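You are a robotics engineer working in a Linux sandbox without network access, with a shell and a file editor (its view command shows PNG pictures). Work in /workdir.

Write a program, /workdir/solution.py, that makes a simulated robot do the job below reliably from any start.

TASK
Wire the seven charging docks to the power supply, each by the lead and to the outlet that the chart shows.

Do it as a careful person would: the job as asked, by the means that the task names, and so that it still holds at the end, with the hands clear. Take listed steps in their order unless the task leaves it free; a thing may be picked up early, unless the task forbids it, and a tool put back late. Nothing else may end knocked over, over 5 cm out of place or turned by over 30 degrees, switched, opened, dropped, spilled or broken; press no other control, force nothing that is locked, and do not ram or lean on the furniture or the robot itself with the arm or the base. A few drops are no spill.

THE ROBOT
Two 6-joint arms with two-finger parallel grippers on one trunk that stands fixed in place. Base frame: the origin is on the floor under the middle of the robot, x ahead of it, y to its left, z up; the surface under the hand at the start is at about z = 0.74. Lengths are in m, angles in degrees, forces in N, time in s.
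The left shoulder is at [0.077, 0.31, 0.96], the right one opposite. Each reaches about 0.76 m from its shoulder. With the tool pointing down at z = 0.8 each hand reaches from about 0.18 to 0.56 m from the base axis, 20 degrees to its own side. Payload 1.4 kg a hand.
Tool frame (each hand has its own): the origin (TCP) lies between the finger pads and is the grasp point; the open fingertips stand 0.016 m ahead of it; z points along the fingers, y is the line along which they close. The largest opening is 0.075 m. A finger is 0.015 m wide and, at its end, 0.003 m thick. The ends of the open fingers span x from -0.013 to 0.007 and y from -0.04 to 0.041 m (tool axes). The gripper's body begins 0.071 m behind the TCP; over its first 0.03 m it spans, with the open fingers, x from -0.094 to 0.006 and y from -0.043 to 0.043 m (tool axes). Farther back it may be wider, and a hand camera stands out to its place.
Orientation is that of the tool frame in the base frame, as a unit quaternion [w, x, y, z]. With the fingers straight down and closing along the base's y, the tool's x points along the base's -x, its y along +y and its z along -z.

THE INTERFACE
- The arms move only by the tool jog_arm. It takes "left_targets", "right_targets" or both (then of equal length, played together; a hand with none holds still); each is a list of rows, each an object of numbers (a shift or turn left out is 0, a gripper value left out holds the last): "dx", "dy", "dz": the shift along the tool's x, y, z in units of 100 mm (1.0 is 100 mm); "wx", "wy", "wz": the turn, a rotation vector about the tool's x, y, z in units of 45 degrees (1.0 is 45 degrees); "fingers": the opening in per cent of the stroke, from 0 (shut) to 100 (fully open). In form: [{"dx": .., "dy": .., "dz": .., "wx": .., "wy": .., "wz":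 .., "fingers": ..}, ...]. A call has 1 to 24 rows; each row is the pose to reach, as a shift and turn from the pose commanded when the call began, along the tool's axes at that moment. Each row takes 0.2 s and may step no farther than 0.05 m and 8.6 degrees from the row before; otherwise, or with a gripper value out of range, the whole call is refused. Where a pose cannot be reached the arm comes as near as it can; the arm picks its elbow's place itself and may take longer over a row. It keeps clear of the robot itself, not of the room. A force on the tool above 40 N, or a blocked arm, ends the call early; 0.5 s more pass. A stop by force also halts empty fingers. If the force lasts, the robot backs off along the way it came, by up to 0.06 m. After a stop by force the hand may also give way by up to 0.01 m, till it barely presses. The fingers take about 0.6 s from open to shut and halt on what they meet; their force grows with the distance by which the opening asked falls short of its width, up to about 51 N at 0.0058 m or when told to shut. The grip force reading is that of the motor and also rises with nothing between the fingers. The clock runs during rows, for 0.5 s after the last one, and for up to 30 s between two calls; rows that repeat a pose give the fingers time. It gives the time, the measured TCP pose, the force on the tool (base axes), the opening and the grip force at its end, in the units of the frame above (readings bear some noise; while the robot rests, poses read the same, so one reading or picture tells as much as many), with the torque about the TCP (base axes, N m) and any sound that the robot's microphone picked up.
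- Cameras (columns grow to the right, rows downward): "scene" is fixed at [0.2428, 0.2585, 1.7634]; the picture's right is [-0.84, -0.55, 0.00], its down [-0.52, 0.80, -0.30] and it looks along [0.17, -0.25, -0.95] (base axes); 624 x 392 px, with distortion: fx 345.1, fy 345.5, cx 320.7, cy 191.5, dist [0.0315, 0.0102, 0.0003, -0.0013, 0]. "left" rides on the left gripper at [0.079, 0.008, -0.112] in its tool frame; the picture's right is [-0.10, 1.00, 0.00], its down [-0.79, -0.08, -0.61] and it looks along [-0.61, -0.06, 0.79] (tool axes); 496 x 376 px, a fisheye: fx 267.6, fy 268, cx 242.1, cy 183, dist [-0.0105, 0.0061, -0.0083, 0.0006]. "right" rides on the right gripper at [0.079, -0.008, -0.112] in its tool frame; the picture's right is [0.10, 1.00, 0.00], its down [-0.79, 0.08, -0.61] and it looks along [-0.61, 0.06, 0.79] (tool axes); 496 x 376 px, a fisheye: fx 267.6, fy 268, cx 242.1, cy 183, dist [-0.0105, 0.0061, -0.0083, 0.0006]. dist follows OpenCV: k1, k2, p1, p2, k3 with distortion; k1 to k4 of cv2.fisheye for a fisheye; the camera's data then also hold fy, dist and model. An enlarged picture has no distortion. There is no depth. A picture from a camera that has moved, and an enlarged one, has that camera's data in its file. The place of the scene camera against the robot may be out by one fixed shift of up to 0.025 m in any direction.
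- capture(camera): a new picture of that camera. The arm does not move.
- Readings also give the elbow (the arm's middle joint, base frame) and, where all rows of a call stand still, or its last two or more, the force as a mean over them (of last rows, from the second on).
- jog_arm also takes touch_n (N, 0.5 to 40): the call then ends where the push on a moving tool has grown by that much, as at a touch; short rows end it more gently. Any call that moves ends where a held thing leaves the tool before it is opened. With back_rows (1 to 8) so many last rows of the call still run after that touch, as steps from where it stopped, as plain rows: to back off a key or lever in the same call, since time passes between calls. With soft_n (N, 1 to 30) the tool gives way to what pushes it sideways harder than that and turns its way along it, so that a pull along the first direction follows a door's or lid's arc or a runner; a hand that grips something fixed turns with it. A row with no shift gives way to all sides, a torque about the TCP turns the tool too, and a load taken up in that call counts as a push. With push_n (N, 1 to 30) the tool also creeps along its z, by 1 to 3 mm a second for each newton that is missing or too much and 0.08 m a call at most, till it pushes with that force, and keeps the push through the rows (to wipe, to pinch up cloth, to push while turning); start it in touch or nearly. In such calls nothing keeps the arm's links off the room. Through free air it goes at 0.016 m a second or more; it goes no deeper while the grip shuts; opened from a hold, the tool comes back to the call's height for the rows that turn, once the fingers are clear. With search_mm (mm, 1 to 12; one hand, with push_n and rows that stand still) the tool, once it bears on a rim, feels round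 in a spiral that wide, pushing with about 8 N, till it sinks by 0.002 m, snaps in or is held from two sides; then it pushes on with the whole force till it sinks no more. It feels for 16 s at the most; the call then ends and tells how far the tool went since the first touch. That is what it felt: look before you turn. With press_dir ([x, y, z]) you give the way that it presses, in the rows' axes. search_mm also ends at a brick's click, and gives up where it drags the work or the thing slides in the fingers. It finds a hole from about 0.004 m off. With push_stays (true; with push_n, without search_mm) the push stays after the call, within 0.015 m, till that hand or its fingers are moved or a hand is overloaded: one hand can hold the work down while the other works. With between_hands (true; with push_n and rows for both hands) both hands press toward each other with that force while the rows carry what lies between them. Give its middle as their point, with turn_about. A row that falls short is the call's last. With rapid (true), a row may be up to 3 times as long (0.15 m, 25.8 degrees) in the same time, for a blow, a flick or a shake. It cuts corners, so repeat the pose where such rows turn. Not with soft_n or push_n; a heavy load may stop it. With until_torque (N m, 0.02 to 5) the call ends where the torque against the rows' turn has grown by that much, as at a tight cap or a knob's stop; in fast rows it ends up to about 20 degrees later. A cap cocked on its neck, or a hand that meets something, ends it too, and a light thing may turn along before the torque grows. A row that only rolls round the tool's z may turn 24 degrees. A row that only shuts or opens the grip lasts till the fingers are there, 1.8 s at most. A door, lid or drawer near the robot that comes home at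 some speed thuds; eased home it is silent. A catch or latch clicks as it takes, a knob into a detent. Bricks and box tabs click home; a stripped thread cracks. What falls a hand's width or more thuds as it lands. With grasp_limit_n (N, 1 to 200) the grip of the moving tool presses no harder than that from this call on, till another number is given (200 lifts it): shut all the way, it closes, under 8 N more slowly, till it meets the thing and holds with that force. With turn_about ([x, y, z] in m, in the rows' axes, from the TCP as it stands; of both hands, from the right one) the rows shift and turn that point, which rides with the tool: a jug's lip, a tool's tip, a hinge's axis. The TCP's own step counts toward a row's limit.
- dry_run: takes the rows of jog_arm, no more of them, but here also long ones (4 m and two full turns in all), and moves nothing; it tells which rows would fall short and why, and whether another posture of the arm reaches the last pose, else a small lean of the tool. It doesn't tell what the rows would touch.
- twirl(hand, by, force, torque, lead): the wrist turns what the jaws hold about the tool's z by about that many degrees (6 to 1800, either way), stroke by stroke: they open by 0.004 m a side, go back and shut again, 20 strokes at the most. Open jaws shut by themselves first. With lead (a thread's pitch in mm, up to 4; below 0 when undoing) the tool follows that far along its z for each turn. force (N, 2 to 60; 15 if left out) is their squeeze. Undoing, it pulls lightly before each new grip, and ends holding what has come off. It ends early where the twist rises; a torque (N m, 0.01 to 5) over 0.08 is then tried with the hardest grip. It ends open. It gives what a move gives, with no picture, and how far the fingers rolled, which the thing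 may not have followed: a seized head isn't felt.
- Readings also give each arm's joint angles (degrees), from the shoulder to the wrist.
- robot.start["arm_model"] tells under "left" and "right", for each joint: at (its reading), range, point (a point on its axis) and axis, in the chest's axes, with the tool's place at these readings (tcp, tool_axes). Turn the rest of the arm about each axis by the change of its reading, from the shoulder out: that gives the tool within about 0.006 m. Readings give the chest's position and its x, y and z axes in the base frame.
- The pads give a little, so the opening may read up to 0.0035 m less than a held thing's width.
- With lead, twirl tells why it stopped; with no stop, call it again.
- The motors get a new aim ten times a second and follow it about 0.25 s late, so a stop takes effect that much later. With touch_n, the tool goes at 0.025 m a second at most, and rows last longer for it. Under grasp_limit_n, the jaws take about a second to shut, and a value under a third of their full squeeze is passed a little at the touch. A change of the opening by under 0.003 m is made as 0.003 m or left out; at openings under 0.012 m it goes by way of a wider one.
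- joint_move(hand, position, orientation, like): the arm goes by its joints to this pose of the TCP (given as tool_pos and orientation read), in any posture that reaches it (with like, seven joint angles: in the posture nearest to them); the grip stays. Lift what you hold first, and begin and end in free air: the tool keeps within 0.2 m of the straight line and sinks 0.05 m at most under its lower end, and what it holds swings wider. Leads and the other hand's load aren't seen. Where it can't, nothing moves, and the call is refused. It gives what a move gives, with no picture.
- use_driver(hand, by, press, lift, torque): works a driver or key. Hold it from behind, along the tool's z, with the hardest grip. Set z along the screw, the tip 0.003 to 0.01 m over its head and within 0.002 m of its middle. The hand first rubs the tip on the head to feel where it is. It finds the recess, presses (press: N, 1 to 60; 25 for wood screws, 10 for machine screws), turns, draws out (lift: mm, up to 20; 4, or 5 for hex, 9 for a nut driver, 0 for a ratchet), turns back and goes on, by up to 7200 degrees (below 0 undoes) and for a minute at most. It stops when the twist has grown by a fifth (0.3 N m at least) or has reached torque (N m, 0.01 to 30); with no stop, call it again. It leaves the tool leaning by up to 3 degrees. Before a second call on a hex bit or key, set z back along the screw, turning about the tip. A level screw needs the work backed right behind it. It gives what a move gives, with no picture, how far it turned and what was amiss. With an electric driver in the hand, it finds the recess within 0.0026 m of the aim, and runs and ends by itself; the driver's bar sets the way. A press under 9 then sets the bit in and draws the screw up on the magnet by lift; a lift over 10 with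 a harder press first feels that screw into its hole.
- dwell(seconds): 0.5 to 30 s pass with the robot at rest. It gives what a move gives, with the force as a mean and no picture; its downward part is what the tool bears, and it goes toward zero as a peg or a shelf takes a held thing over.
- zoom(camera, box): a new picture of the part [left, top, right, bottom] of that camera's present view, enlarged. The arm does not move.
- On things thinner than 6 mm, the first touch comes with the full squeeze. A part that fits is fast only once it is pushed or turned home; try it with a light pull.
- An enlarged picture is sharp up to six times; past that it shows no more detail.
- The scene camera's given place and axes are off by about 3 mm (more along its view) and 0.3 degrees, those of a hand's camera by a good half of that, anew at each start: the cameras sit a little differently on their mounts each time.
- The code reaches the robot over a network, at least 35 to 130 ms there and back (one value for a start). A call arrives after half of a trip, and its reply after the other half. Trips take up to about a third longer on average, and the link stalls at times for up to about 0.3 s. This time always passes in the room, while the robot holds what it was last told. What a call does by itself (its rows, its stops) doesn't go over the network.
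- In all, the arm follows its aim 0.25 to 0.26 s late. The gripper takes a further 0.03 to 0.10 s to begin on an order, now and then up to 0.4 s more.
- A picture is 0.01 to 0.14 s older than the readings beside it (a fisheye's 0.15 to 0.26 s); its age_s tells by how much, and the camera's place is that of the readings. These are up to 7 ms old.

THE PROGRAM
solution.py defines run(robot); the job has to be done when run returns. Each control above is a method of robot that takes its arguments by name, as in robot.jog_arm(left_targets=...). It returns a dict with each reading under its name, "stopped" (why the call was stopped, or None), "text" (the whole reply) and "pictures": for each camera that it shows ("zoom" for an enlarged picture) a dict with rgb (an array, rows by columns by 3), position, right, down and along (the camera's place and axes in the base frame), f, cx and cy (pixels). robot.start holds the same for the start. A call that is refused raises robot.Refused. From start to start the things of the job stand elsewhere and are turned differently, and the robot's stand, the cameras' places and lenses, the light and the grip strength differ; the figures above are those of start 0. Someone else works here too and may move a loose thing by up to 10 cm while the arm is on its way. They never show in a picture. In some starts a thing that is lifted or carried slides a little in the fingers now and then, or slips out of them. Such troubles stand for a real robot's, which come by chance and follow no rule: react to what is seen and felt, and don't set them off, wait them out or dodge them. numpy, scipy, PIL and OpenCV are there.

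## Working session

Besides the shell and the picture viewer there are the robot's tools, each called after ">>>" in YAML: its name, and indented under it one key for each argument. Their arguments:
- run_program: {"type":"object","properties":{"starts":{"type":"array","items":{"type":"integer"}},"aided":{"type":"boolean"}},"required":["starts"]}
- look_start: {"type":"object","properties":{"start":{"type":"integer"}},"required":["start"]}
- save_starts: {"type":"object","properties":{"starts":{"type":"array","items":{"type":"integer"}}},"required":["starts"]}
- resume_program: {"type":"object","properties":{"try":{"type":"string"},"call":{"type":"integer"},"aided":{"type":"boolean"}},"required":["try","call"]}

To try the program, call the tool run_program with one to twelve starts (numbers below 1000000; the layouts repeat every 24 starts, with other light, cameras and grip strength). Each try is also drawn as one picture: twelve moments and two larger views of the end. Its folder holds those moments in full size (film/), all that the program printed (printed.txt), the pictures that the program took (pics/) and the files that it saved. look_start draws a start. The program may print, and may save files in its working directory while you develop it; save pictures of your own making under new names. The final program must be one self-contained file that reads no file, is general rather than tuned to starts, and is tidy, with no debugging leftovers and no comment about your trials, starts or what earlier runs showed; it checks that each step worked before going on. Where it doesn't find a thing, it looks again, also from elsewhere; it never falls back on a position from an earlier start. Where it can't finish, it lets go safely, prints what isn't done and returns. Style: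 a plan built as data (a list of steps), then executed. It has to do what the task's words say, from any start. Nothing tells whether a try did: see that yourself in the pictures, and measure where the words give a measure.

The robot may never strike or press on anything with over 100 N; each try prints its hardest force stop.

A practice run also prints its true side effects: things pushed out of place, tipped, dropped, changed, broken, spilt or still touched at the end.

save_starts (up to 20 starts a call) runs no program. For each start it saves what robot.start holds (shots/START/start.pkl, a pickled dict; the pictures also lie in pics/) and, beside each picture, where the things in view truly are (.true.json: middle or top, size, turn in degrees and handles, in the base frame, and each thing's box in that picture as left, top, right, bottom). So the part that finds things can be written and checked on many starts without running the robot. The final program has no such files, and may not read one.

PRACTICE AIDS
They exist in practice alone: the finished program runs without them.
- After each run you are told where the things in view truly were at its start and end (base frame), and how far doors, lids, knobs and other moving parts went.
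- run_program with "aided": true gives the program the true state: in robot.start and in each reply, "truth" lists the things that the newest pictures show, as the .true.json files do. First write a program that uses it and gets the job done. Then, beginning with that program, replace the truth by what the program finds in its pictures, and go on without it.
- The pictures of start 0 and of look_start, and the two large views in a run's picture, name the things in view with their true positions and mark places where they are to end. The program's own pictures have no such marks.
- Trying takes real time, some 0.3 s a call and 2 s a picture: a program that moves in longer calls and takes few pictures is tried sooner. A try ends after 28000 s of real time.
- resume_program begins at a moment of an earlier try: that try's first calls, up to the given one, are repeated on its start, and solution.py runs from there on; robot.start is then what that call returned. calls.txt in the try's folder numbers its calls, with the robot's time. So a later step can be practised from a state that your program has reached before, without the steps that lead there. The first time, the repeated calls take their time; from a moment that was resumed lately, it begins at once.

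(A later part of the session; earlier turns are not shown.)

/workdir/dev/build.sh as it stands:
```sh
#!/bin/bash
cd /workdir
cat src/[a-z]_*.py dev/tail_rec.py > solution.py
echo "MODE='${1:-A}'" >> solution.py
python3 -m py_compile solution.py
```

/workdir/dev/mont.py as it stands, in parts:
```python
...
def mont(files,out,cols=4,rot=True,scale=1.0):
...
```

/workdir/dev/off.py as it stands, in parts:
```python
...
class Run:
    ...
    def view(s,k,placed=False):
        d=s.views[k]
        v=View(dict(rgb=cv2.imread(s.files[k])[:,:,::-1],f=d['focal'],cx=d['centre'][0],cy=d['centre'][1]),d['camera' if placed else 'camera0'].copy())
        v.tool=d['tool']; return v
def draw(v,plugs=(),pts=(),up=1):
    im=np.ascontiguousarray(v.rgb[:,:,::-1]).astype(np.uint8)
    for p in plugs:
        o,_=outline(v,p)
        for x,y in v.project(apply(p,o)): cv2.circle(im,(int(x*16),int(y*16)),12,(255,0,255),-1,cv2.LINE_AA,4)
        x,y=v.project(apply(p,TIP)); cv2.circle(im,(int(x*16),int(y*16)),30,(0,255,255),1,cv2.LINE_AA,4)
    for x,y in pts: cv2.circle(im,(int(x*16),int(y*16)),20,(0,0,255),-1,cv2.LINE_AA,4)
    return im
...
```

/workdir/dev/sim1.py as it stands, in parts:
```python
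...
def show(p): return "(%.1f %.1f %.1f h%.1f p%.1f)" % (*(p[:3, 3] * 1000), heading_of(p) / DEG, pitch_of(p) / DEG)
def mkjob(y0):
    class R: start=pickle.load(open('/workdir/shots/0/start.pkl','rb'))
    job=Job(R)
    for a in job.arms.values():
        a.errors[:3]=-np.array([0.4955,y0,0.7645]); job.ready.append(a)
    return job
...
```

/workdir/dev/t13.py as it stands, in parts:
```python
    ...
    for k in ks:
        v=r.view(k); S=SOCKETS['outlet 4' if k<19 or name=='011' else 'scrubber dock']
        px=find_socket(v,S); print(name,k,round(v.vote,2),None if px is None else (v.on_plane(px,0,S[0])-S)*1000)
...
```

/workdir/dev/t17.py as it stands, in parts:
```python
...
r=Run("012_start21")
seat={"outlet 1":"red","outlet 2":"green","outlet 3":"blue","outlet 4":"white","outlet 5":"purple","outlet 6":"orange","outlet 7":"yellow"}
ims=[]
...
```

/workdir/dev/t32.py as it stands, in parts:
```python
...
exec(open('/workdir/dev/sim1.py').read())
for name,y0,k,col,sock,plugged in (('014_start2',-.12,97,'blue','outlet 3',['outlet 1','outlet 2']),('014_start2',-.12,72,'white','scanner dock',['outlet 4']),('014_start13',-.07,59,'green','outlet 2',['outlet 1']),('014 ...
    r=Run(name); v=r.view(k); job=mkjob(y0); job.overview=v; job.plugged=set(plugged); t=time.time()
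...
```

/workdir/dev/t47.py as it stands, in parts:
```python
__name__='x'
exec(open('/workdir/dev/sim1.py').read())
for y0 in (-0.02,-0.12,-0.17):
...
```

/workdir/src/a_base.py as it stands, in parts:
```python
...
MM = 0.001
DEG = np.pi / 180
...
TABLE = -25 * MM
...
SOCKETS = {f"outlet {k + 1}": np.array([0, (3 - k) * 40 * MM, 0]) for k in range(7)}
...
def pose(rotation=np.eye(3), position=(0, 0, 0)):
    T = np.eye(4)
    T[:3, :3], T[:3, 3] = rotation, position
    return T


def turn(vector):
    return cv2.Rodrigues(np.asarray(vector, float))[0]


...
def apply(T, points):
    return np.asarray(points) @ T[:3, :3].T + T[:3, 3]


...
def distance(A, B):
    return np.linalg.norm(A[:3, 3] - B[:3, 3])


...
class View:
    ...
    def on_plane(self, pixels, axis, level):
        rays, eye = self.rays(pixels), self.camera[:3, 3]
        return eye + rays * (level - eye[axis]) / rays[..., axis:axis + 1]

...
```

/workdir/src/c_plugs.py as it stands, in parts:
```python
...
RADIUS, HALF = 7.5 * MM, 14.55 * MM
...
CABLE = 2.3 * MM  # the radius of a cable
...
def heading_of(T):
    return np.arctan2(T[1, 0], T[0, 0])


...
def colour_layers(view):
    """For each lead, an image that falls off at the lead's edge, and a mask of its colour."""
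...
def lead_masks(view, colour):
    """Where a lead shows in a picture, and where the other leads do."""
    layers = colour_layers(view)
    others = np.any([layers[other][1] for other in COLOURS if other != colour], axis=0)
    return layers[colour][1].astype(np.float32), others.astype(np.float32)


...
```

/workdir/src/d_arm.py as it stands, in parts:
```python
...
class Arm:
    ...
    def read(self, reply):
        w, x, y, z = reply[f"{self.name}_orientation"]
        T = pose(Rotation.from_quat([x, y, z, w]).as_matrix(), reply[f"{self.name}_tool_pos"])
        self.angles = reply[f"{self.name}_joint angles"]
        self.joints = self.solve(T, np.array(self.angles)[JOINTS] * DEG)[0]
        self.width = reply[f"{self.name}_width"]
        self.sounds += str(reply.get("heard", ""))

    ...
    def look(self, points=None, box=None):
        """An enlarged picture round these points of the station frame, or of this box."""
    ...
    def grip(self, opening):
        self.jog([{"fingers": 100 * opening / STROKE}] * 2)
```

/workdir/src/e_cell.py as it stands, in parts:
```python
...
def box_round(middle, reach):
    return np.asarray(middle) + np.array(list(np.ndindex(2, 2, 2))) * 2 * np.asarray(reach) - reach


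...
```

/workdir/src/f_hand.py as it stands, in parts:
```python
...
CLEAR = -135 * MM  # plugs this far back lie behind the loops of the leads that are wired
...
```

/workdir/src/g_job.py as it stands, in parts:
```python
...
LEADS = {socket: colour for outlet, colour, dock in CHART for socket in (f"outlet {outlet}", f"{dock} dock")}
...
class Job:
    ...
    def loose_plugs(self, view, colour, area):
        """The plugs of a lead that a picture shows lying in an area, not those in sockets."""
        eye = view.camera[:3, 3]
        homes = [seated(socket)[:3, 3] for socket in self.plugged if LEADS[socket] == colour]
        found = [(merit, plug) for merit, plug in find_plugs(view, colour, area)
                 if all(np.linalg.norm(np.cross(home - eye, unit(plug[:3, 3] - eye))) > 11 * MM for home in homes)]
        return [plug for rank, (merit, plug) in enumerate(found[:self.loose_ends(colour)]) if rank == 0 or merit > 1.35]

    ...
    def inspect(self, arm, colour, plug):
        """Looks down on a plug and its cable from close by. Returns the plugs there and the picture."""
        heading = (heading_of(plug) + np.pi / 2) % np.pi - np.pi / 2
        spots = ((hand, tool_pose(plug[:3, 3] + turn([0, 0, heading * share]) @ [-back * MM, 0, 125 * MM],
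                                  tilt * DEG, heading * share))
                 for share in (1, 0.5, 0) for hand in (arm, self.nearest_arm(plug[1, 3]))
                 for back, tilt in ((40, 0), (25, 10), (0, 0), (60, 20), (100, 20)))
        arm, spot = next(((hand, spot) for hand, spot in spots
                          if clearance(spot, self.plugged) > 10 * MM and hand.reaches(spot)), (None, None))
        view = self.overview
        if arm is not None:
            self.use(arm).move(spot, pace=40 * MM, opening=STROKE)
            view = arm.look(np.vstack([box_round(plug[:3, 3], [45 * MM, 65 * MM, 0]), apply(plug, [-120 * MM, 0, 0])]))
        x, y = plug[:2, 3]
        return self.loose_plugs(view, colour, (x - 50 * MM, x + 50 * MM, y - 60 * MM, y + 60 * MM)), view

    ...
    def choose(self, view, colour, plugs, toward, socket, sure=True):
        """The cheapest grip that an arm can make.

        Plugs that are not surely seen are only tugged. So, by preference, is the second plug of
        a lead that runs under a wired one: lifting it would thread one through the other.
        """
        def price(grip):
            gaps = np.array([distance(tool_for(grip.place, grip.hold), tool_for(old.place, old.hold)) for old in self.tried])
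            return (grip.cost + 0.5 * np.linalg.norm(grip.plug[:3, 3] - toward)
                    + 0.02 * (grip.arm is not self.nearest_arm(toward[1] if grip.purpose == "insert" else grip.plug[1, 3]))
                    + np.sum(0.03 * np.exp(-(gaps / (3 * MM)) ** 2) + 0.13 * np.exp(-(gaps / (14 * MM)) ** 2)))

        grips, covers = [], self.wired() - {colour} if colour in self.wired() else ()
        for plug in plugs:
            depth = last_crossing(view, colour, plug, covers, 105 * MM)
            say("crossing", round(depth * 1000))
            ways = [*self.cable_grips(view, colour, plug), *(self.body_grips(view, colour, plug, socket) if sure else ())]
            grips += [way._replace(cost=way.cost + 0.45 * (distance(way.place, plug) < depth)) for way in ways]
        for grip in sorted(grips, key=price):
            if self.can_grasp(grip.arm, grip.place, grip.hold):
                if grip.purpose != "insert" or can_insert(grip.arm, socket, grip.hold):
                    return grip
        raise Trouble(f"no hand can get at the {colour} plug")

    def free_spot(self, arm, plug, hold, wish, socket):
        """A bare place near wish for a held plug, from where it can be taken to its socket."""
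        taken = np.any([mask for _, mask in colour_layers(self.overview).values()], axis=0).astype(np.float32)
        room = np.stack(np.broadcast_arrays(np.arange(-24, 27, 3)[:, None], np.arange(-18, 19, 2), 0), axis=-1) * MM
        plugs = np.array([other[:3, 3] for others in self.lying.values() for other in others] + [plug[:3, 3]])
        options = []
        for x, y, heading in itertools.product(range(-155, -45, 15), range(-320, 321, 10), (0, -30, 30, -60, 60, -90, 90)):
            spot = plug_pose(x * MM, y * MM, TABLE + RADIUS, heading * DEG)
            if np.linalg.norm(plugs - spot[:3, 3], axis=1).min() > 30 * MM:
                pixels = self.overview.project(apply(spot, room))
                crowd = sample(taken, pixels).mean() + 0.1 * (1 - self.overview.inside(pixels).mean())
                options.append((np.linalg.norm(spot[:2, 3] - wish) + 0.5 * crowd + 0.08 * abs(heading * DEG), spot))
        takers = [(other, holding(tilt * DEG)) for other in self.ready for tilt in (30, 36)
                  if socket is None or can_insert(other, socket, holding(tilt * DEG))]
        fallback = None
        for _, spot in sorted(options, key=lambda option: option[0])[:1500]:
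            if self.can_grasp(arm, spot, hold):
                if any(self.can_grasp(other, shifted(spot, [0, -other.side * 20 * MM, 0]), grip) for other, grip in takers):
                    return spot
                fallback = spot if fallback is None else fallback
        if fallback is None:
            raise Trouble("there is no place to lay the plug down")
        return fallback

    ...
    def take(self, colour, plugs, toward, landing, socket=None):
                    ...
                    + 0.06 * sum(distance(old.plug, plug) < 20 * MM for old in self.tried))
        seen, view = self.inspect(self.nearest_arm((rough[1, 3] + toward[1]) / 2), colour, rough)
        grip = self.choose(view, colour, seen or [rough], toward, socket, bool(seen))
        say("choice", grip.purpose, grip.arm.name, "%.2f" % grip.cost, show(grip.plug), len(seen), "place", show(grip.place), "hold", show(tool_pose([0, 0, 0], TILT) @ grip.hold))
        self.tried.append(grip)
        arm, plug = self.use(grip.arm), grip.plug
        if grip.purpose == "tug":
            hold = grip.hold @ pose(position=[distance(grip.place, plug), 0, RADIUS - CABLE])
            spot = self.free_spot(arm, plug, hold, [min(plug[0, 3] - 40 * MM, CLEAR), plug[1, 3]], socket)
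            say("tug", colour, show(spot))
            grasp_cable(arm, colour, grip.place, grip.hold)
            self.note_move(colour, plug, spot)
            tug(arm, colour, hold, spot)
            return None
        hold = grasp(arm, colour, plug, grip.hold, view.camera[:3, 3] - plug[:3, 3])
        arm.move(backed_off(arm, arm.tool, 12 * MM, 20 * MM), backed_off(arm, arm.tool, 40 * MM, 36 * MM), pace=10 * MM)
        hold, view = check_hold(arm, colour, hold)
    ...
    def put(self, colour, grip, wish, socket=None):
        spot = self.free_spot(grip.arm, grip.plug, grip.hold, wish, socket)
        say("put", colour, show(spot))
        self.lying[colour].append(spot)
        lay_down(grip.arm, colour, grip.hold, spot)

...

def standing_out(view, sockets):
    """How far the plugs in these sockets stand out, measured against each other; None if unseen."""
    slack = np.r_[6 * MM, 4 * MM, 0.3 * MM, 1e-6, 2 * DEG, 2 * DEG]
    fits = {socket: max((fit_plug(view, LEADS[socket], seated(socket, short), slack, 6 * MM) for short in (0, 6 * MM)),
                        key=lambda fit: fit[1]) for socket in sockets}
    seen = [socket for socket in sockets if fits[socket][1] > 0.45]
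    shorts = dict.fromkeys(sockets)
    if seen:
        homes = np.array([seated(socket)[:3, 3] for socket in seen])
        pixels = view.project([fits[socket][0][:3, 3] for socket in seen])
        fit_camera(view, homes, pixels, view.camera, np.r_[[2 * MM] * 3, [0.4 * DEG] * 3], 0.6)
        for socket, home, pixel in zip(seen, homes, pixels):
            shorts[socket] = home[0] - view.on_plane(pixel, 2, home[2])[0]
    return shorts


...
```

View /workdir/v/a.png

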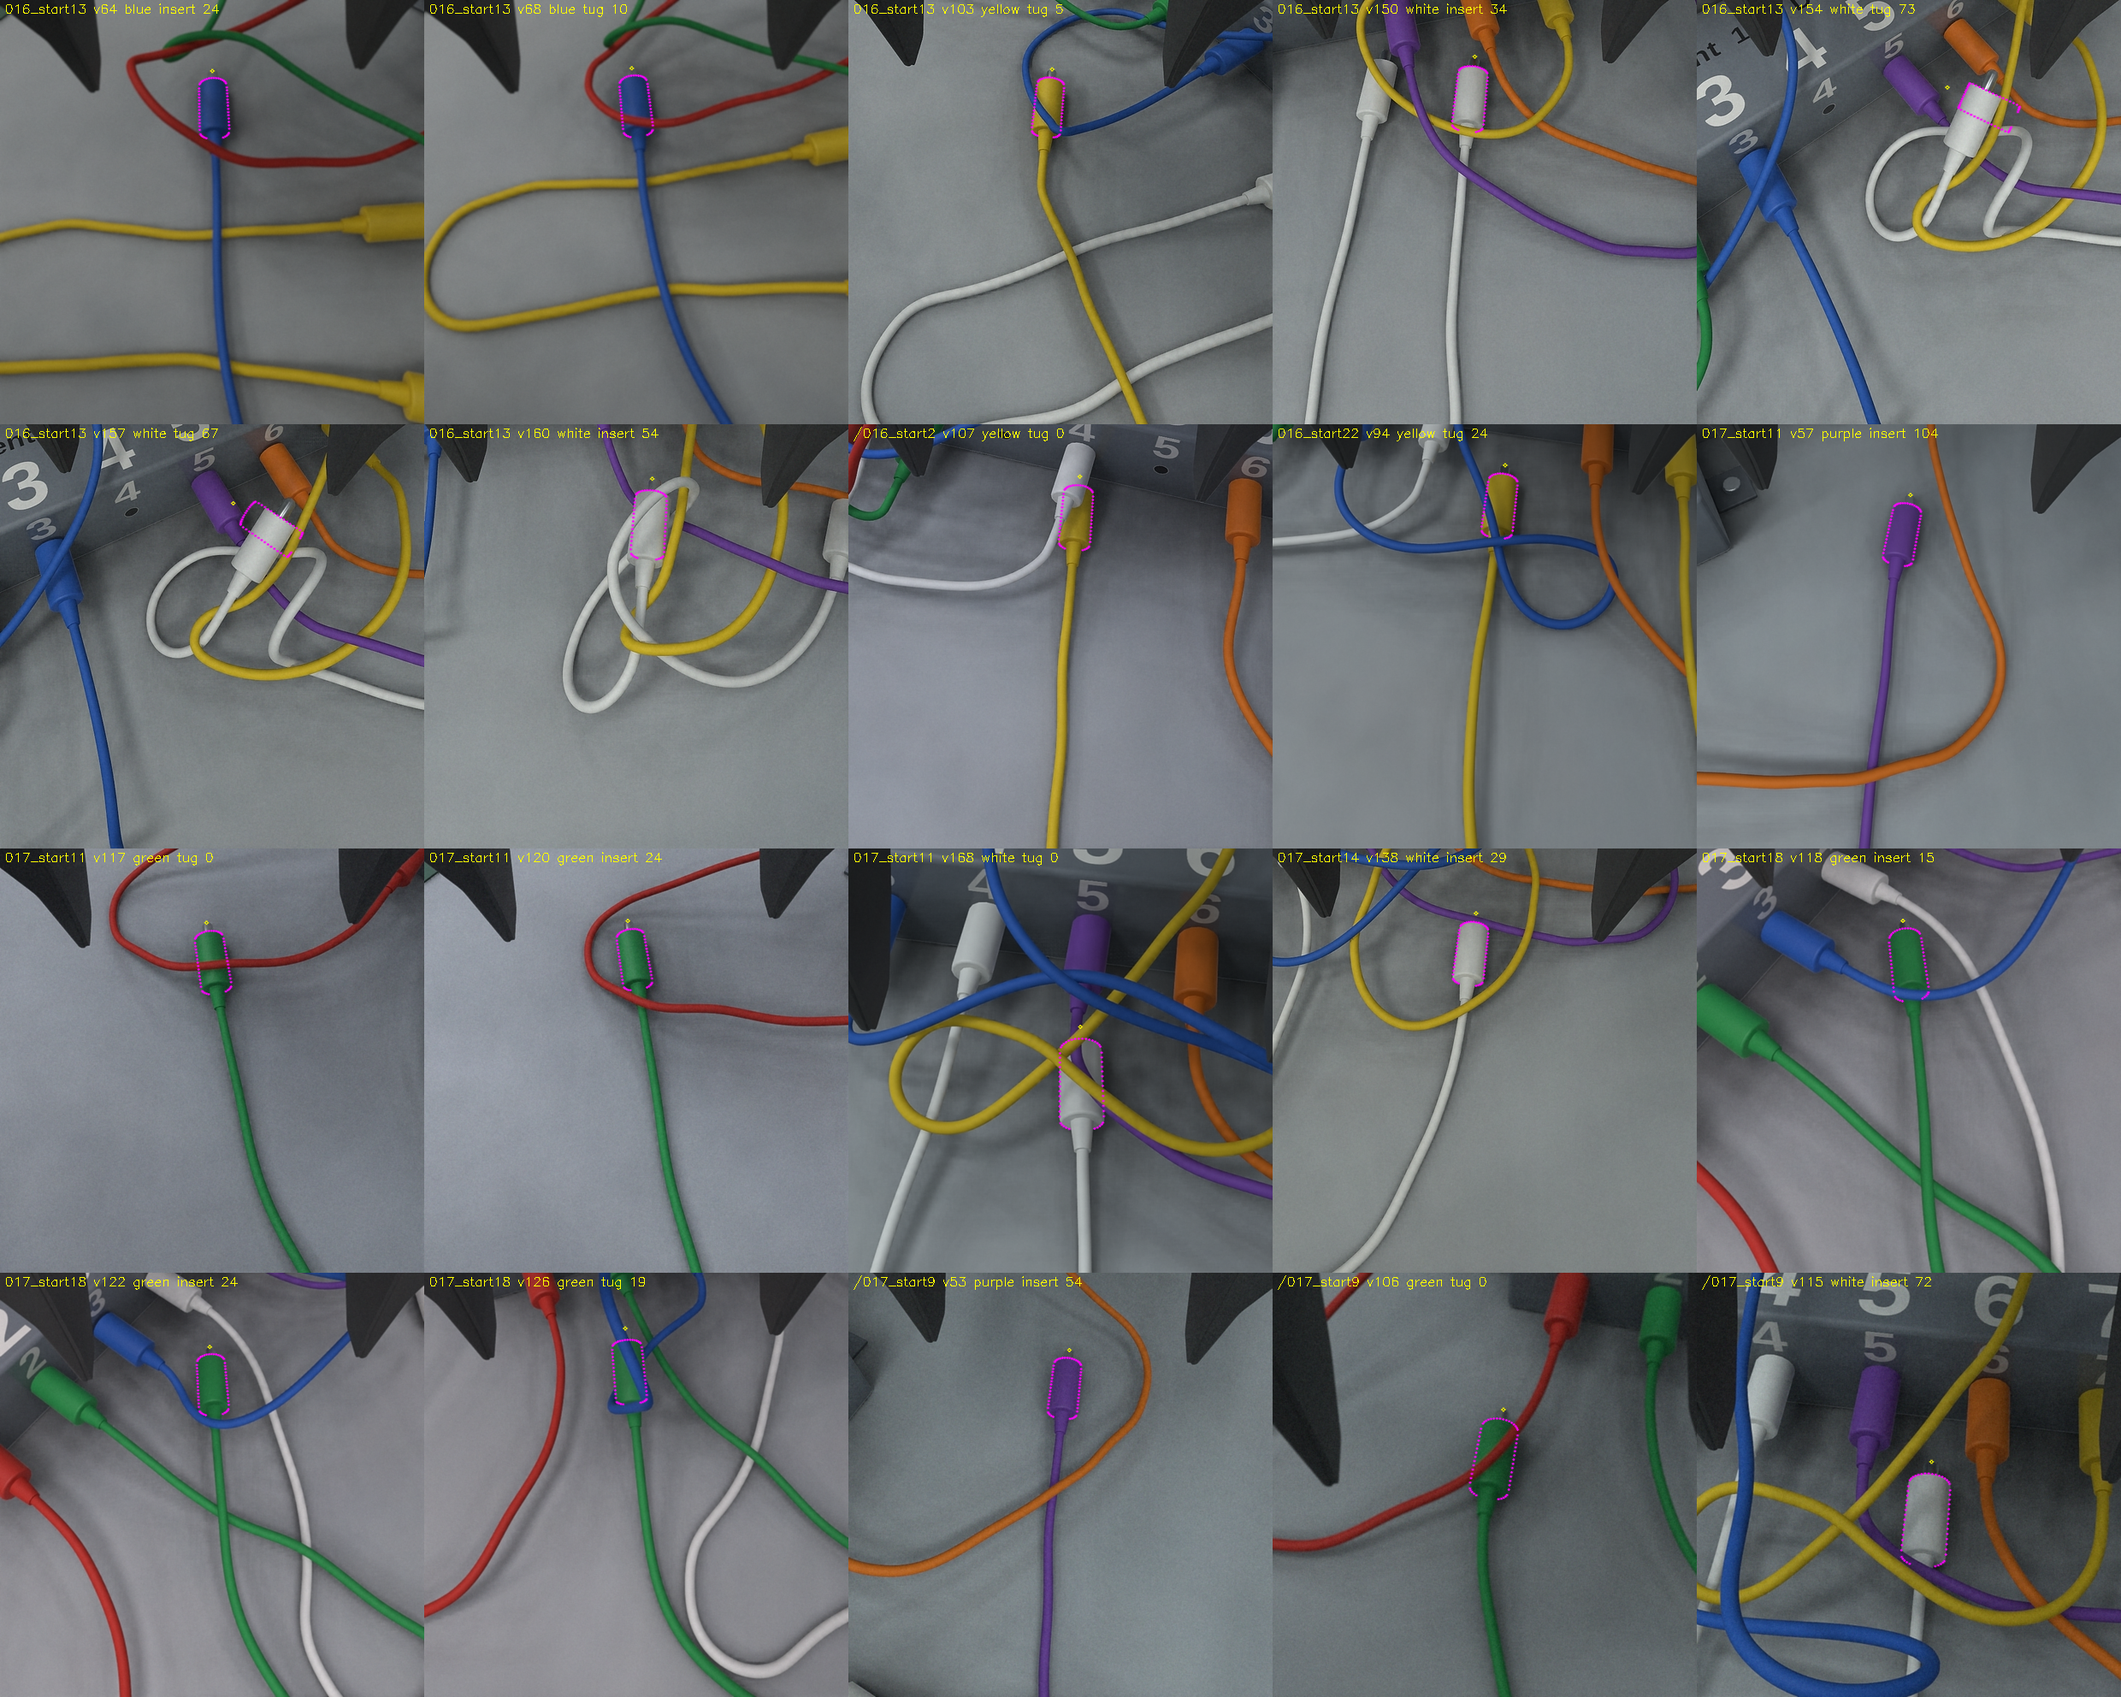

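```bash
cd /workdir; for f in runs/01[567]_*/printed.txt; do echo "## $f"; grep -E -A9 "choice tug" $f | grep -E "choice tug|\] tug|haul|survey|TROUB" | sed 's/  */ /g' | cut -c1-135; done | head -150
```

```text
## runs/015_start13/printed.txt
## runs/015_start2/printed.txt
## runs/015_start22/printed.txt
## runs/015_start7/printed.txt
## runs/016_start13/printed.txt
[c348 v68] choice tug left 0.28 (-136.5 216.3 -20.1 h36.8 p-4.9) 1 place (-183.8 180.2 -22.7 h40.3 p0.0) hold (5.7 0.0 -9.4 h0.0 p27.0)
[c348 v68] tug blue (-140.0 260.0 -17.5 h30.0 p0.0)
[c357 v69] haul (-204.4 158.5 -13.3 h42.3 p-28.0) strain 0.3 0.0023
[c358 v69] haul (-176.2 206.1 -4.1 h35.9 p-27.5) strain 0.4 0.0023
[c359 v69] haul (-146.7 254.0 7.7 h29.9 p-27.0) strain 0.3 0.0023
[c360 v69] haul (-187.7 234.9 -19.7 h30.3 p-27.1) strain 0.4 0.0023
[c366 v70] survey left 260 blue(-162.7 281.9 -20.0 h67.2 p7.7)
[c552 v103] choice tug right 0.31 (-108.6 78.7 -18.9 h50.2 p-0.6) 1 place (-146.3 -5.0 -22.7 h74.9 p0.0) hold (5.7 0.0 -9.4 h0.0 p27.0)
[c552 v103] tug yellow (-140.0 110.0 -17.5 h-30.0 p0.0)
[c561 v104] haul (-158.3 -34.4 -15.6 h75.6 p-27.9) strain 0.3 0.0023
[c562 v104] haul (-161.6 19.7 -7.4 h40.2 p-27.9) strain 0.3 0.0023
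[c563 v104] haul (-168.4 74.2 -1.1 h4.9 p-27.6) strain 0.7 0.0023
[c564 v104] haul (-174.5 125.3 4.3 h-30.5 p-26.3) strain 1.2 0.0023
[c565 v104] haul (-205.1 126.9 -22.2 h-32.7 p-23.9) strain 4.3 0.0023
[c792 v154] choice tug right 0.41 (-41.2 -72.2 -17.6 h25.7 p4.2) 1 place (-79.6 -39.9 -22.7 h-72.5 p0.0) hold (5.7 0.0 -9.4 h0.0 p27.0)
[c792 v154] tug white (-140.0 -40.0 -17.5 h0.0 p0.0)
[c795 v155] TROUBLE the white cable is no longer where it was
[c801 v156] survey right -93 white(-190.3 -150.7 -19.2 h-131.8 p-4.1) white(-17.0 -34.3 -18.3 h-32.3 p-1.7)
[c803 v157] choice tug right 0.50 (-32.1 -64.0 -17.4 h25.1 p0.2) 1 place (-67.5 -60.8 -22.7 h-60.7 p0.0) hold (5.7 0.0 -9.4 h0.0 p27.0)
[c803 v157] tug white (-140.0 -40.0 -17.5 h0.0 p0.0)
[c815 v158] haul (-80.9 -32.2 -13.9 h-61.5 p-25.6) strain 0.2 0.0009
[c816 v158] haul (-117.8 -35.3 -16.3 h-30.5 p-25.1) strain 1.0 0.0009
[c817 v158] haul (-142.9 -40.3 -14.1 h-0.4 p-21.1) strain 4.5 0.0011
[c823 v159] survey right -75 white(-78.2 -43.4 -18.8 h-17.0 p-3.8) white(-107.8 -141.2 -18.4 h-32.4 p-3.0)
## runs/016_start2/printed.txt
[c289 v63] choice tug left 0.27 (-132.1 164.9 -19.3 h-1.0 p-1.4) 2 place (-176.6 165.7 -22.7 h-1.0 p0.0) hold (5.7 0.0 -9.4 h0.0 p27.0)
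[c290 v63] tug blue (-140.0 110.0 -17.5 h0.0 p0.0)
[c299 v64] haul (-155.7 139.8 -8.8 h0.1 p-28.7) strain 0.6 0.002
[c300 v64] haul (-138.9 113.9 3.9 h0.3 p-27.9) strain 0.9 0.002
[c301 v64] haul (-178.8 108.7 -20.8 h0.0 p-26.5) strain 0.3 0.002
[c308 v65] survey right 110 blue(-141.8 111.8 -19.3 h0.6 p-5.9) blue(-119.7 185.3 -18.4 h6.6 p-1.6)
[c480 v91] choice tug right 0.27 (-54.7 66.3 -18.6 h-11.7 p-1.9) 2 place (-98.3 75.4 -22.7 h-11.7 p0.0) hold (5.7 0.0 -9.4 h0.0 p27.0)
[c480 v91] tug yellow (-140.0 50.0 -17.5 h0.0 p0.0)
[c490 v92] haul (-116.2 82.8 -15.2 h-12.4 p-26.7) strain 1.0 0.0022
[c491 v92] haul (-132.7 50.1 5.1 h-0.3 p-26.0) strain 1.5 0.0022
[c492 v92] haul (-159.8 55.3 -16.3 h-0.2 p-23.2) strain 3.9 0.0022
[c498 v93] survey right 81 yellow(-58.7 111.3 -18.7 h-6.7 p-8.2) yellow(-109.3 30.2 -17.6 h-22.5 p-0.3)
[c500 v94] choice tug right 0.36 (-101.5 28.4 -19.0 h-24.5 p-2.7) 1 place (-150.8 51.5 -22.7 h-26.2 p0.0) hold (5.7 0.0 -9.4 h0.0 p27.0
[c500 v94] tug yellow (-140.0 10.0 -17.5 h0.0 p0.0)
[c508 v95] haul (-180.0 67.2 -12.8 h-27.8 p-29.5) strain 0.6 0.0021
[c509 v95] haul (-161.6 38.1 -4.2 h-14.1 p-28.0) strain 0.1 0.0021
[c510 v95] haul (-145.2 11.3 5.9 h0.2 p-27.0) strain 0.4 0.0021
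[c511 v95] haul (-188.0 10.2 -18.0 h0.2 p-26.5) strain 0.2 0.0021
[c517 v96] survey right 61 yellow(-59.1 113.8 -18.8 h1.0 p-8.1) yellow(-133.5 4.6 -18.7 h-24.1 p-4.5)
[c591 v107] choice tug right 0.27 (-27.7 -6.1 -18.4 h9.8 p-1.6) 1 place (-71.6 -13.7 -22.7 h9.8 p0.0) hold (5.7 0.0 -9.4 h0.0 p27.0)
[c591 v107] tug yellow (-140.0 0.0 -17.5 h0.0 p0.0)
[c599 v108] haul (-103.5 -17.3 -17.7 h10.3 p-29.6) strain 0.4 0.0021
[c600 v108] haul (-141.6 -8.4 -17.5 h5.1 p-28.4) strain 0.0 0.0021
[c601 v108] haul (-179.8 0.1 -17.9 h0.2 p-26.8) strain 0.2 0.0021
[c607 v109] survey right -10 yellow(-110.4 47.0 -19.2 h47.5 p-6.1)
## runs/016_start22/printed.txt
[c264 v57] choice tug left 0.28 (-95.1 171.1 -18.9 h16.0 p-0.4) 1 place (-138.0 159.4 -22.7 h12.5 p0.0) hold (5.7 0.0 -9.4 h0.0 p27.0)
[c264 v57] tug blue (-155.0 190.0 -17.5 h0.0 p0.0)
[c273 v58] haul (-167.3 149.1 -13.9 h13.0 p-28.8) strain 0.1 0.0019
[c274 v58] haul (-150.7 190.7 6.1 h0.2 p-27.1) strain 0.1 0.0019
[c275 v58] haul (-194.3 189.9 -18.3 h-0.1 p-26.9) strain 0.1 0.0022
[c281 v59] survey left 222 blue(-150.8 192.4 -19.5 h1.4 p-6.1) blue(-131.4 247.2 -18.4 h5.0 p-1.0)
[c460 v85] choice tug left 0.28 (-67.2 117.2 -17.2 h-31.4 p0.8) 2 place (-114.7 144.0 -22.7 h-24.4 p0.0) hold (5.7 0.0 -9.4 h0.0 p27.0)
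[c461 v85] tug yellow (-140.0 110.0 -17.5 h0.0 p0.0)
[c471 v86] haul (-132.6 149.2 -11.0 h-24.7 p-27.0) strain 1.9 0.0026
[c472 v86] haul (-148.0 115.6 5.8 h0.1 p-27.8) strain 0.2 0.0026
[c473 v86] haul (-195.1 111.7 -19.0 h0.3 p-27.9) strain 0.3 0.0024
[c480 v87] survey right 134 yellow(-129.4 94.2 -18.9 h-21.5 p-3.5) yellow(-71.4 163.3 -18.6 h-10.2 p-3.8)
[c534 v94] choice tug right 0.29 (-44.7 -38.3 -18.0 h2.8 p-1.8) 1 place (-109.0 -40.2 -22.7 h1.1 p0.0) hold (5.7 0.0 -9.4 h0.0 p27.0)
[c534 v94] tug yellow (-140.0 -20.0 -17.5 h0.0 p0.0)
[c544 v95] haul (-140.9 -39.5 -17.2 h0.5 p-28.6) strain 0.1 0.0017
[c545 v95] haul (-200.4 -19.7 -18.6 h0.1 p-26.9) strain 0.2 0.0014
[c551 v96] survey right -20 yellow(-160.0 25.5 -19.8 h54.1 p-5.1)
## runs/016_start7/printed.txt
[c557 v104] choice tug left 0.29 (-55.5 151.8 -16.7 h0.9 p0.5) 1 place (-125.0 151.9 -22.7 h0.9 p0.0) hold (5.7 0.0 -9.4 h0.0 p27.0)
[c558 v104] tug yellow (-110.0 80.0 -17.5 h0.0 p0.0)
[c566 v105] haul (-151.3 144.5 -13.1 h1.2 p-29.1) strain 0.1 0.0019
[c567 v105] haul (-142.7 114.5 -4.2 h1.0 p-28.6) strain 0.3 0.0019
[c568 v105] haul (-130.5 79.7 6.6 h-0.0 p-27.3) strain 0.7 0.0019
[c569 v105] haul (-174.0 79.5 -18.3 h-0.3 p-26.5) strain 0.1 0.0019
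[c576 v106] survey right 94 yellow(-113.4 101.0 -18.6 h14.0 p-5.5) yellow(-96.0 88.7 -18.6 h16.3 p-5.4)
## runs/017_start11/printed.txt
[c370 v79] choice tug left 0.27 (-121.1 158.5 -20.6 h22.0 p-1.9) 1 place (-162.6 142.4 -22.7 h22.5 p0.0) hold (5.7 0.0 -9.4 h0.0 p27.0)
[c370 v79] tug green (-140.0 120.0 -17.5 h0.0 p0.0)
[c380 v80] haul (-190.7 126.2 -14.4 h23.3 p-29.1) strain 0.3 0.0018
[c381 v80] haul (-179.1 119.4 -18.6 h-0.2 p-26.9) strain 0.1 0.0018
[c387 v81] survey left 101 green(-86.3 83.3 -19.3 h10.2 p-7.7) green(-132.5 142.5 -19.5 h21.1 p-6.6)
[c581 v117] choice tug left 0.27 (-119.8 174.1 -20.0 h45.2 p-2.3) 1 place (-149.8 141.3 -22.7 h50.4 p0.0) hold (5.7 0.0 -9.4 h0.0 p27.0
[c581 v117] tug green (-110.0 210.0 -17.5 h0.0 p0.0)
[c589 v118] haul (-165.8 116.4 -13.4 h51.6 p-27.5) strain 0.4 0.0018
[c590 v118] haul (-135.4 162.9 -3.7 h26.0 p-27.7) strain 0.6 0.0018
[c591 v118] haul (-105.6 210.0 6.1 h0.1 p-27.2) strain 0.6 0.0018
[c592 v118] haul (-147.2 209.1 -18.6 h-0.0 p-26.6) strain 0.4 0.0018
[c598 v119] survey left 172 green(-107.2 231.4 -18.8 h45.4 p-3.4)
[c737 v168] choice tug right 0.27 (-54.6 -44.6 -17.0 h8.8 p-2.5) 1 place (-98.3 -52.1 -22.7 h12.8 p0.0) hold (5.7 0.0 -9.4 h0.0 p27.0)
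[c737 v168] tug white (-110.0 -20.0 -17.5 h0.0 p0.0)
[c746 v169] haul (-131.8 -58.1 -18.7 h12.1 p-29.9) strain 0.1 0.0023
[c747 v169] haul (-106.0 -20.3 8.2 h-0.0 p-27.0) strain 0.3 0.0023
[c748 v169] haul (-150.2 -21.3 -21.1 h-0.0 p-27.2) strain 0.1 0.0023
[c754 v170] survey right -15 white(-88.5 -43.4 -18.8 h-12.4 p-5.1)
## runs/017_start14/printed.txt
## runs/017_start18/printed.txt
[c692 v126] choice tug left 0.27 (-70.3 94.4 -16.0 h-15.9 p5.4) 1 place (-113.3 105.5 -22.7 h-14.2 p0.0) hold (5.7 0.0 -9.4 h0.0 p27.0)
[c692 v126] tug green (-125.0 130.0 -17.5 h0.0 p0.0)
[c700 v127] haul (-131.9 104.5 -12.9 h-14.4 p-25.9) strain 3.0 0.0055
[c701 v127] haul (-134.7 109.8 -11.7 h-2.0 p-20.9) strain 6.6 0.0055
[c702 v127] TROUBLE the green lead is snagged
[c708 v128] survey left 95 green(-79.9 100.9 -19.2 h-4.3 p-8.4)
## runs/017_start9/printed.txt
[c566 v106] choice tug right 0.27 (-82.1 134.1 -19.0 h5.7 p-1.8) 1 place (-125.8 126.7 -22.7 h16.2 p0.0) hold (5.7 0.0 -9.4 h0.0 p27.0)
[c567 v106] tug green (-140.0 150.0 -17.5 h0.0 p0.0)
[c575 v107] haul (-156.4 122.6 -15.1 h16.1 p-29.1) strain 0.2 0.0017
[c576 v107] haul (-136.1 148.1 6.4 h-0.0 p-27.4) strain 0.2 0.0017
[c577 v107] haul (-179.3 149.6 -19.9 h-0.1 p-26.7) strain 0.3 0.0017
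[c584 v108] survey left 125 green(-122.1 159.4 -19.7 h0.5 p-10.1)
```

```bash
cd /workdir; cat dev/sim1.py; python3 - <<'E'
import json,glob
for s in range(24):
    f=glob.glob(f'/workdir/shots/{s}/pics/*scene*.true.json')
    if not f: continue
    t=json.load(open(f[0]))['things']
    print(s,[(x['name'],[round(c,3) for c in x.get('centre',x.get('top',[]))]) for x in t if 'supply' in x['name']][:1])
E
```

```text
exec(open('/workdir/dev/off.py').read())
import time
def say(*a): print(*a)
def show(p): return "(%.1f %.1f %.1f h%.1f p%.1f)" % (*(p[:3, 3] * 1000), heading_of(p) / DEG, pitch_of(p) / DEG)
def mkjob(y0):
    class R: start=pickle.load(open('/workdir/shots/0/start.pkl','rb'))
    job=Job(R)
    for a in job.arms.values():
        a.errors[:3]=-np.array([0.4955,y0,0.7645]); job.ready.append(a)
    return job
if __name__=='__main__':
  for y0 in (-0.02,-0.12):
    job=mkjob(y0)
    for t in (22,30,36,43):
        print(t,[ (s[:4]+s[-1], ''.join(a.name[0] for a in job.ready if can_insert(a,s,holding(t*DEG)))) for s in SOCKETS])
  print([(b,t,round(1000*clearance(tool_for(seated('outlet 4'),holding(t*DEG,b*MM))),1),round(1000*clearance(tool_for(seated('mister dock'),holding(t*DEG,b*MM))),1),apply(np.linalg.inv(holding(t*DEG,b*MM)),HEEL)[[0,2]].round(4)*1000) for b in (1,4,7) for t in (22,30,43)])
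  job=mkjob(0); a=job.ready[0]
  for x,z in ((-90,130),(-90,250),(-90,360),(-90,460),(-180,460),(-70,460),(-70,360),(-170,260),(-110,130)):
    print(x,z,[next(((i,t) for i in range(0,300,30) for t in (30,45,60,75,90) if a.reaches(tool_pose(np.array([x,y+i,z])*MM,t*DEG))),None) for y in (400,300,200,100,0,-100)])
0 []
1 []
2 []
3 []
4 []
5 []
6 []
7 []
8 []
9 []
10 []
11 []
12 []
13 []
14 []
15 []
16 []
17 []
18 []
19 []
20 []
21 []
22 []
23 []
```

```bash
cd /workdir; cat > dev/y0.py <<'E'
__name__='x'
exec(open('/workdir/dev/off.py').read())
def y0_of(r):
    d=r.views[-1]; rep=r.calls[d['n']-2][2]
    return round(rep[d['hand']+'_tool_pos'][1]-d['tool'][1,3],3)
E
cat > dev/t34.py <<'E'
__name__='x'
exec(open('/workdir/dev/sim1.py').read()); exec(open('/workdir/dev/y0.py').read())
order=['outlet 4','outlet 6','pager dock','outlet 5','battery dock','outlet 7','mister dock','outlet 3','scrubber dock','outlet 1','radio dock','outlet 2','torch dock','scanner dock']
ims=[]
for name,k0,k,sock in (('017_start11',116,117,'torch dock'),('017_start11',167,168,'scanner dock'),('017_start9',105,106,'torch dock'),('017_start18',117,118,'torch dock'),('017_start9',114,115,'scanner dock'),('017_start14',137,138,'scanner dock'),('017_start9',52,53,'battery dock'),('017_start11',56,57,'battery dock')):
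    r=Run(name); y0=y0_of(r); job=mkjob(y0); job.overview=r.view(k0); v=r.view(k); job.plugged=set(order[:order.index(sock)]); col=LEADS[sock]
    c=v.on_plane(v.centre*0+248,2,TABLE)
    ps=job.loose_plugs(v,col,(-0.3,0.065,c[1]-0.1,c[1]+0.1))
    g=job.choose(v,col,ps,SOCKETS[sock],sock); t1=time.time()
    out=[g.plug]
    if g.purpose=='tug':
        hold,spot=job.tug_plan(g,sock) if hasattr(job,'tug_plan') else (None,None)
        if spot is None:
            hold=g.hold @ pose(position=[distance(g.place, g.plug), 0, RADIUS - CABLE])
            spot=job.free_spot(g.arm,col,g.plug,hold,(g.plug[:3,3]-0.07*g.plug[:3,0])[:2] if 0 else tug_wish(g.plug),sock,heading_of(g.plug))
        out.append(spot)
    print(name,y0,k,g.purpose,g.arm.name,round(g.cost,2),show(g.place),[show(p) for p in out],round(time.time()-t1,1))
    ims.append(draw(job.overview,out)[::-1,::-1].copy())
mont(ims,'/workdir/v/a.png',4,rot=False)
E
python3 - <<'E'
def sub(f,a,b):
    s=open(f).read(); assert s.count(a)==1,(f,a,s.count(a)); open(f,'w').write(s.replace(a,b))
g='/workdir/src/g_job.py'
sub(g,'covers, 105 * MM)','covers, 70 * MM)')
sub(g,'''    def free_spot(self, arm, plug, hold, wish, socket):
        """A bare place near wish for a held plug, from where it can be taken to its socket."""
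        taken = np.any([mask for _, mask in colour_layers(self.overview).values()], axis=0).astype(np.float32)
''','''    def free_spot(self, arm, colour, plug, hold, wish, socket, facing=0.0):
        """A bare place near wish for a held plug, from where it can be taken to its socket."""
        own, others = lead_masks(self.overview, colour)
        taken = np.maximum(0.3 * own, others)
''')
sub(g,'+ 0.5 * crowd + 0.08 * abs(heading * DEG), spot))','+ 0.5 * crowd + 0.08 * abs(heading * DEG - facing), spot))')
sub(g,'''self.free_spot(arm, plug, hold, [min(plug[0, 3] - 40 * MM, CLEAR), plug[1, 3]], socket)''','''self.free_spot(arm, colour, plug, hold, tug_wish(plug), socket, heading_of(plug))''')
sub(g,'self.free_spot(grip.arm, grip.plug,','self.free_spot(grip.arm, colour, grip.plug,')
sub(g,'def standing_out(','''def tug_wish(plug):
    x, y, _ = apply(plug, [-70 * MM, 0, 0])
    return [min(x, CLEAR - 15 * MM), y]


def standing_out(''')
E
python3 dev/t34.py
```

```text
crossing 0
017_start11 -0.072 117 tug left 0.27 (-149.8 141.3 -22.7 h50.4 p0.0) ['(-119.8 174.1 -20.1 h45.2 p-2.2)', '(-155.0 110.0 -17.5 h30.0 p0.0)'] 1.2
crossing 0
017_start11 -0.072 168 tug right 0.27 (-98.3 -52.1 -22.7 h12.8 p0.0) ['(-54.6 -44.6 -17.0 h8.8 p-2.6)', '(-155.0 -60.0 -17.5 h0.0 p0.0)'] 0.7
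crossing 0
017_start9 -0.176 106 tug right 0.27 (-125.8 126.7 -22.7 h16.2 p0.0) ['(-82.1 134.1 -19.0 h5.7 p-1.8)', '(-155.0 130.0 -17.5 h0.0 p0.0)'] 0.9
crossing 15
017_start18 -0.02 118 tug right 0.27 (-74.8 48.5 -22.7 h-51.7 p0.0) ['(-47.2 13.5 -19.2 h-51.7 p-2.5)', '(-155.0 40.0 -17.5 h-60.0 p0.0)'] 0.7
crossing 67
017_start9 -0.176 115 insert right 0.48 (-47.4 -63.3 -17.7 h2.1 p-2.8) ['(-47.4 -63.3 -17.7 h2.1 p-2.8)'] 0.0
crossing 30
017_start14 -0.019 138 tug right 0.28 (-160.0 -27.3 -22.7 h-37.6 p0.0) ['(-111.5 -61.6 -17.1 h-32.4 p-1.7)', '(-155.0 0.0 -17.5 h-30.0 p0.0)'] 0.5
crossing 55
017_start9 -0.176 53 tug right 0.3 (-123.1 -119.8 -22.7 h-65.6 p0.0) ['(-94.2 -193.7 -20.8 h-69.1 p-3.3)', '(-155.0 -130.0 -17.5 h-60.0 p0.0)'] 0.6
crossing 0
017_start11 -0.072 57 insert right 0.0 (-39.3 -226.7 -19.9 h-40.5 p-2.0) ['(-39.3 -226.7 -19.9 h-40.5 p-2.0)'] 0.0
```

View /workdir/v/a.png

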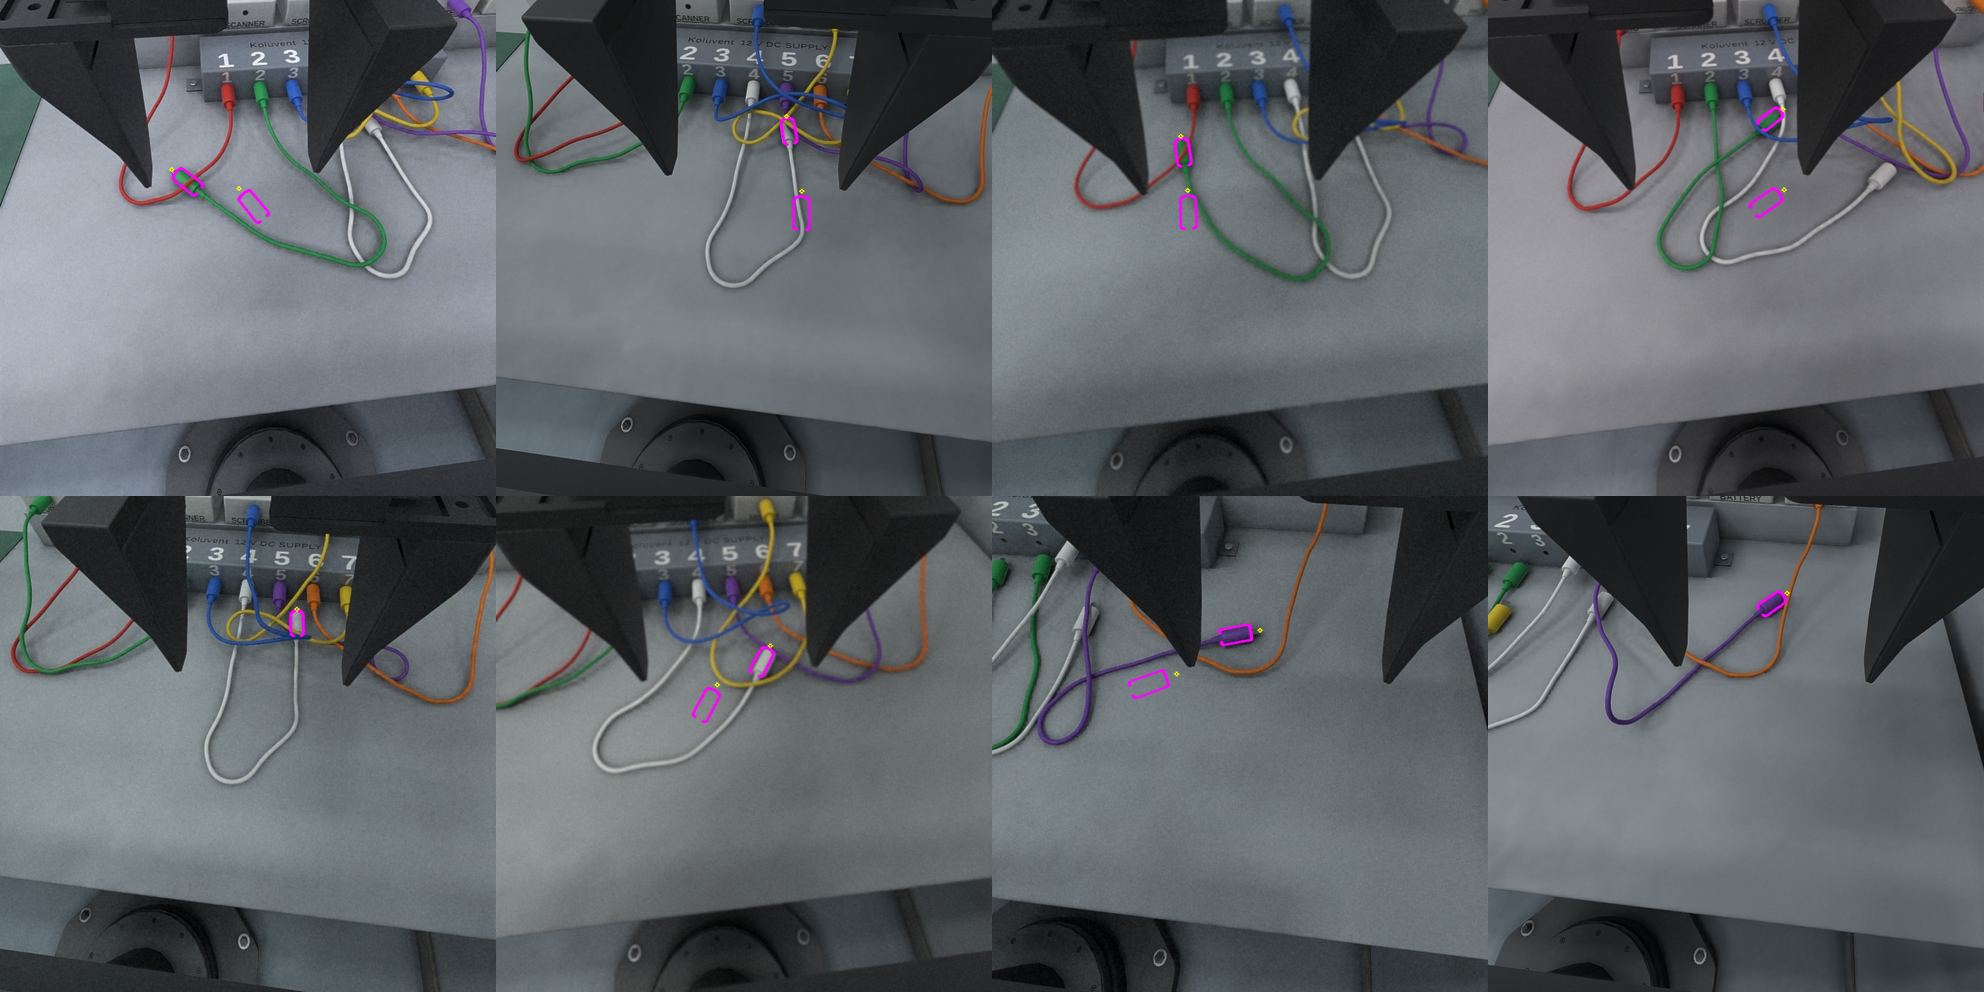

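```bash
cd /workdir; python3 - <<'E'
def sub(f,a,b):
    s=open(f).read(); assert s.count(a)==1,(f,a,s.count(a)); open(f,'w').write(s.replace(a,b))
g='/workdir/src/g_job.py'
sub(g,'''def tug_wish(plug):
    x, y, _ = apply(plug, [-70 * MM, 0, 0])
    return [min(x, CLEAR - 15 * MM), y]


''','')
sub(g,'''            spot = self.free_spot(arm, colour, plug, hold, tug_wish(plug), socket, heading_of(plug))
''','''            x, y, _ = apply(plug, [-70 * MM, 0, 0])
            spot = self.free_spot(arm, colour, plug, hold, [min(x, CLEAR - 15 * MM), y], socket, heading_of(plug))
''')
sub(g,'''            view = arm.look(np.vstack([box_round(plug[:3, 3], [45 * MM, 65 * MM, 0]), apply(plug, [-120 * MM, 0, 0])]))
''','''            tail = plug[:3, 3] + turn([0, 0, heading]) @ [-120 * MM, 0, 0]
            view = arm.look(np.vstack([box_round(plug[:3, 3], [45 * MM, 65 * MM, 0]), tail]))
''')
E
dev/build.sh A
```

```text
(no output)
```

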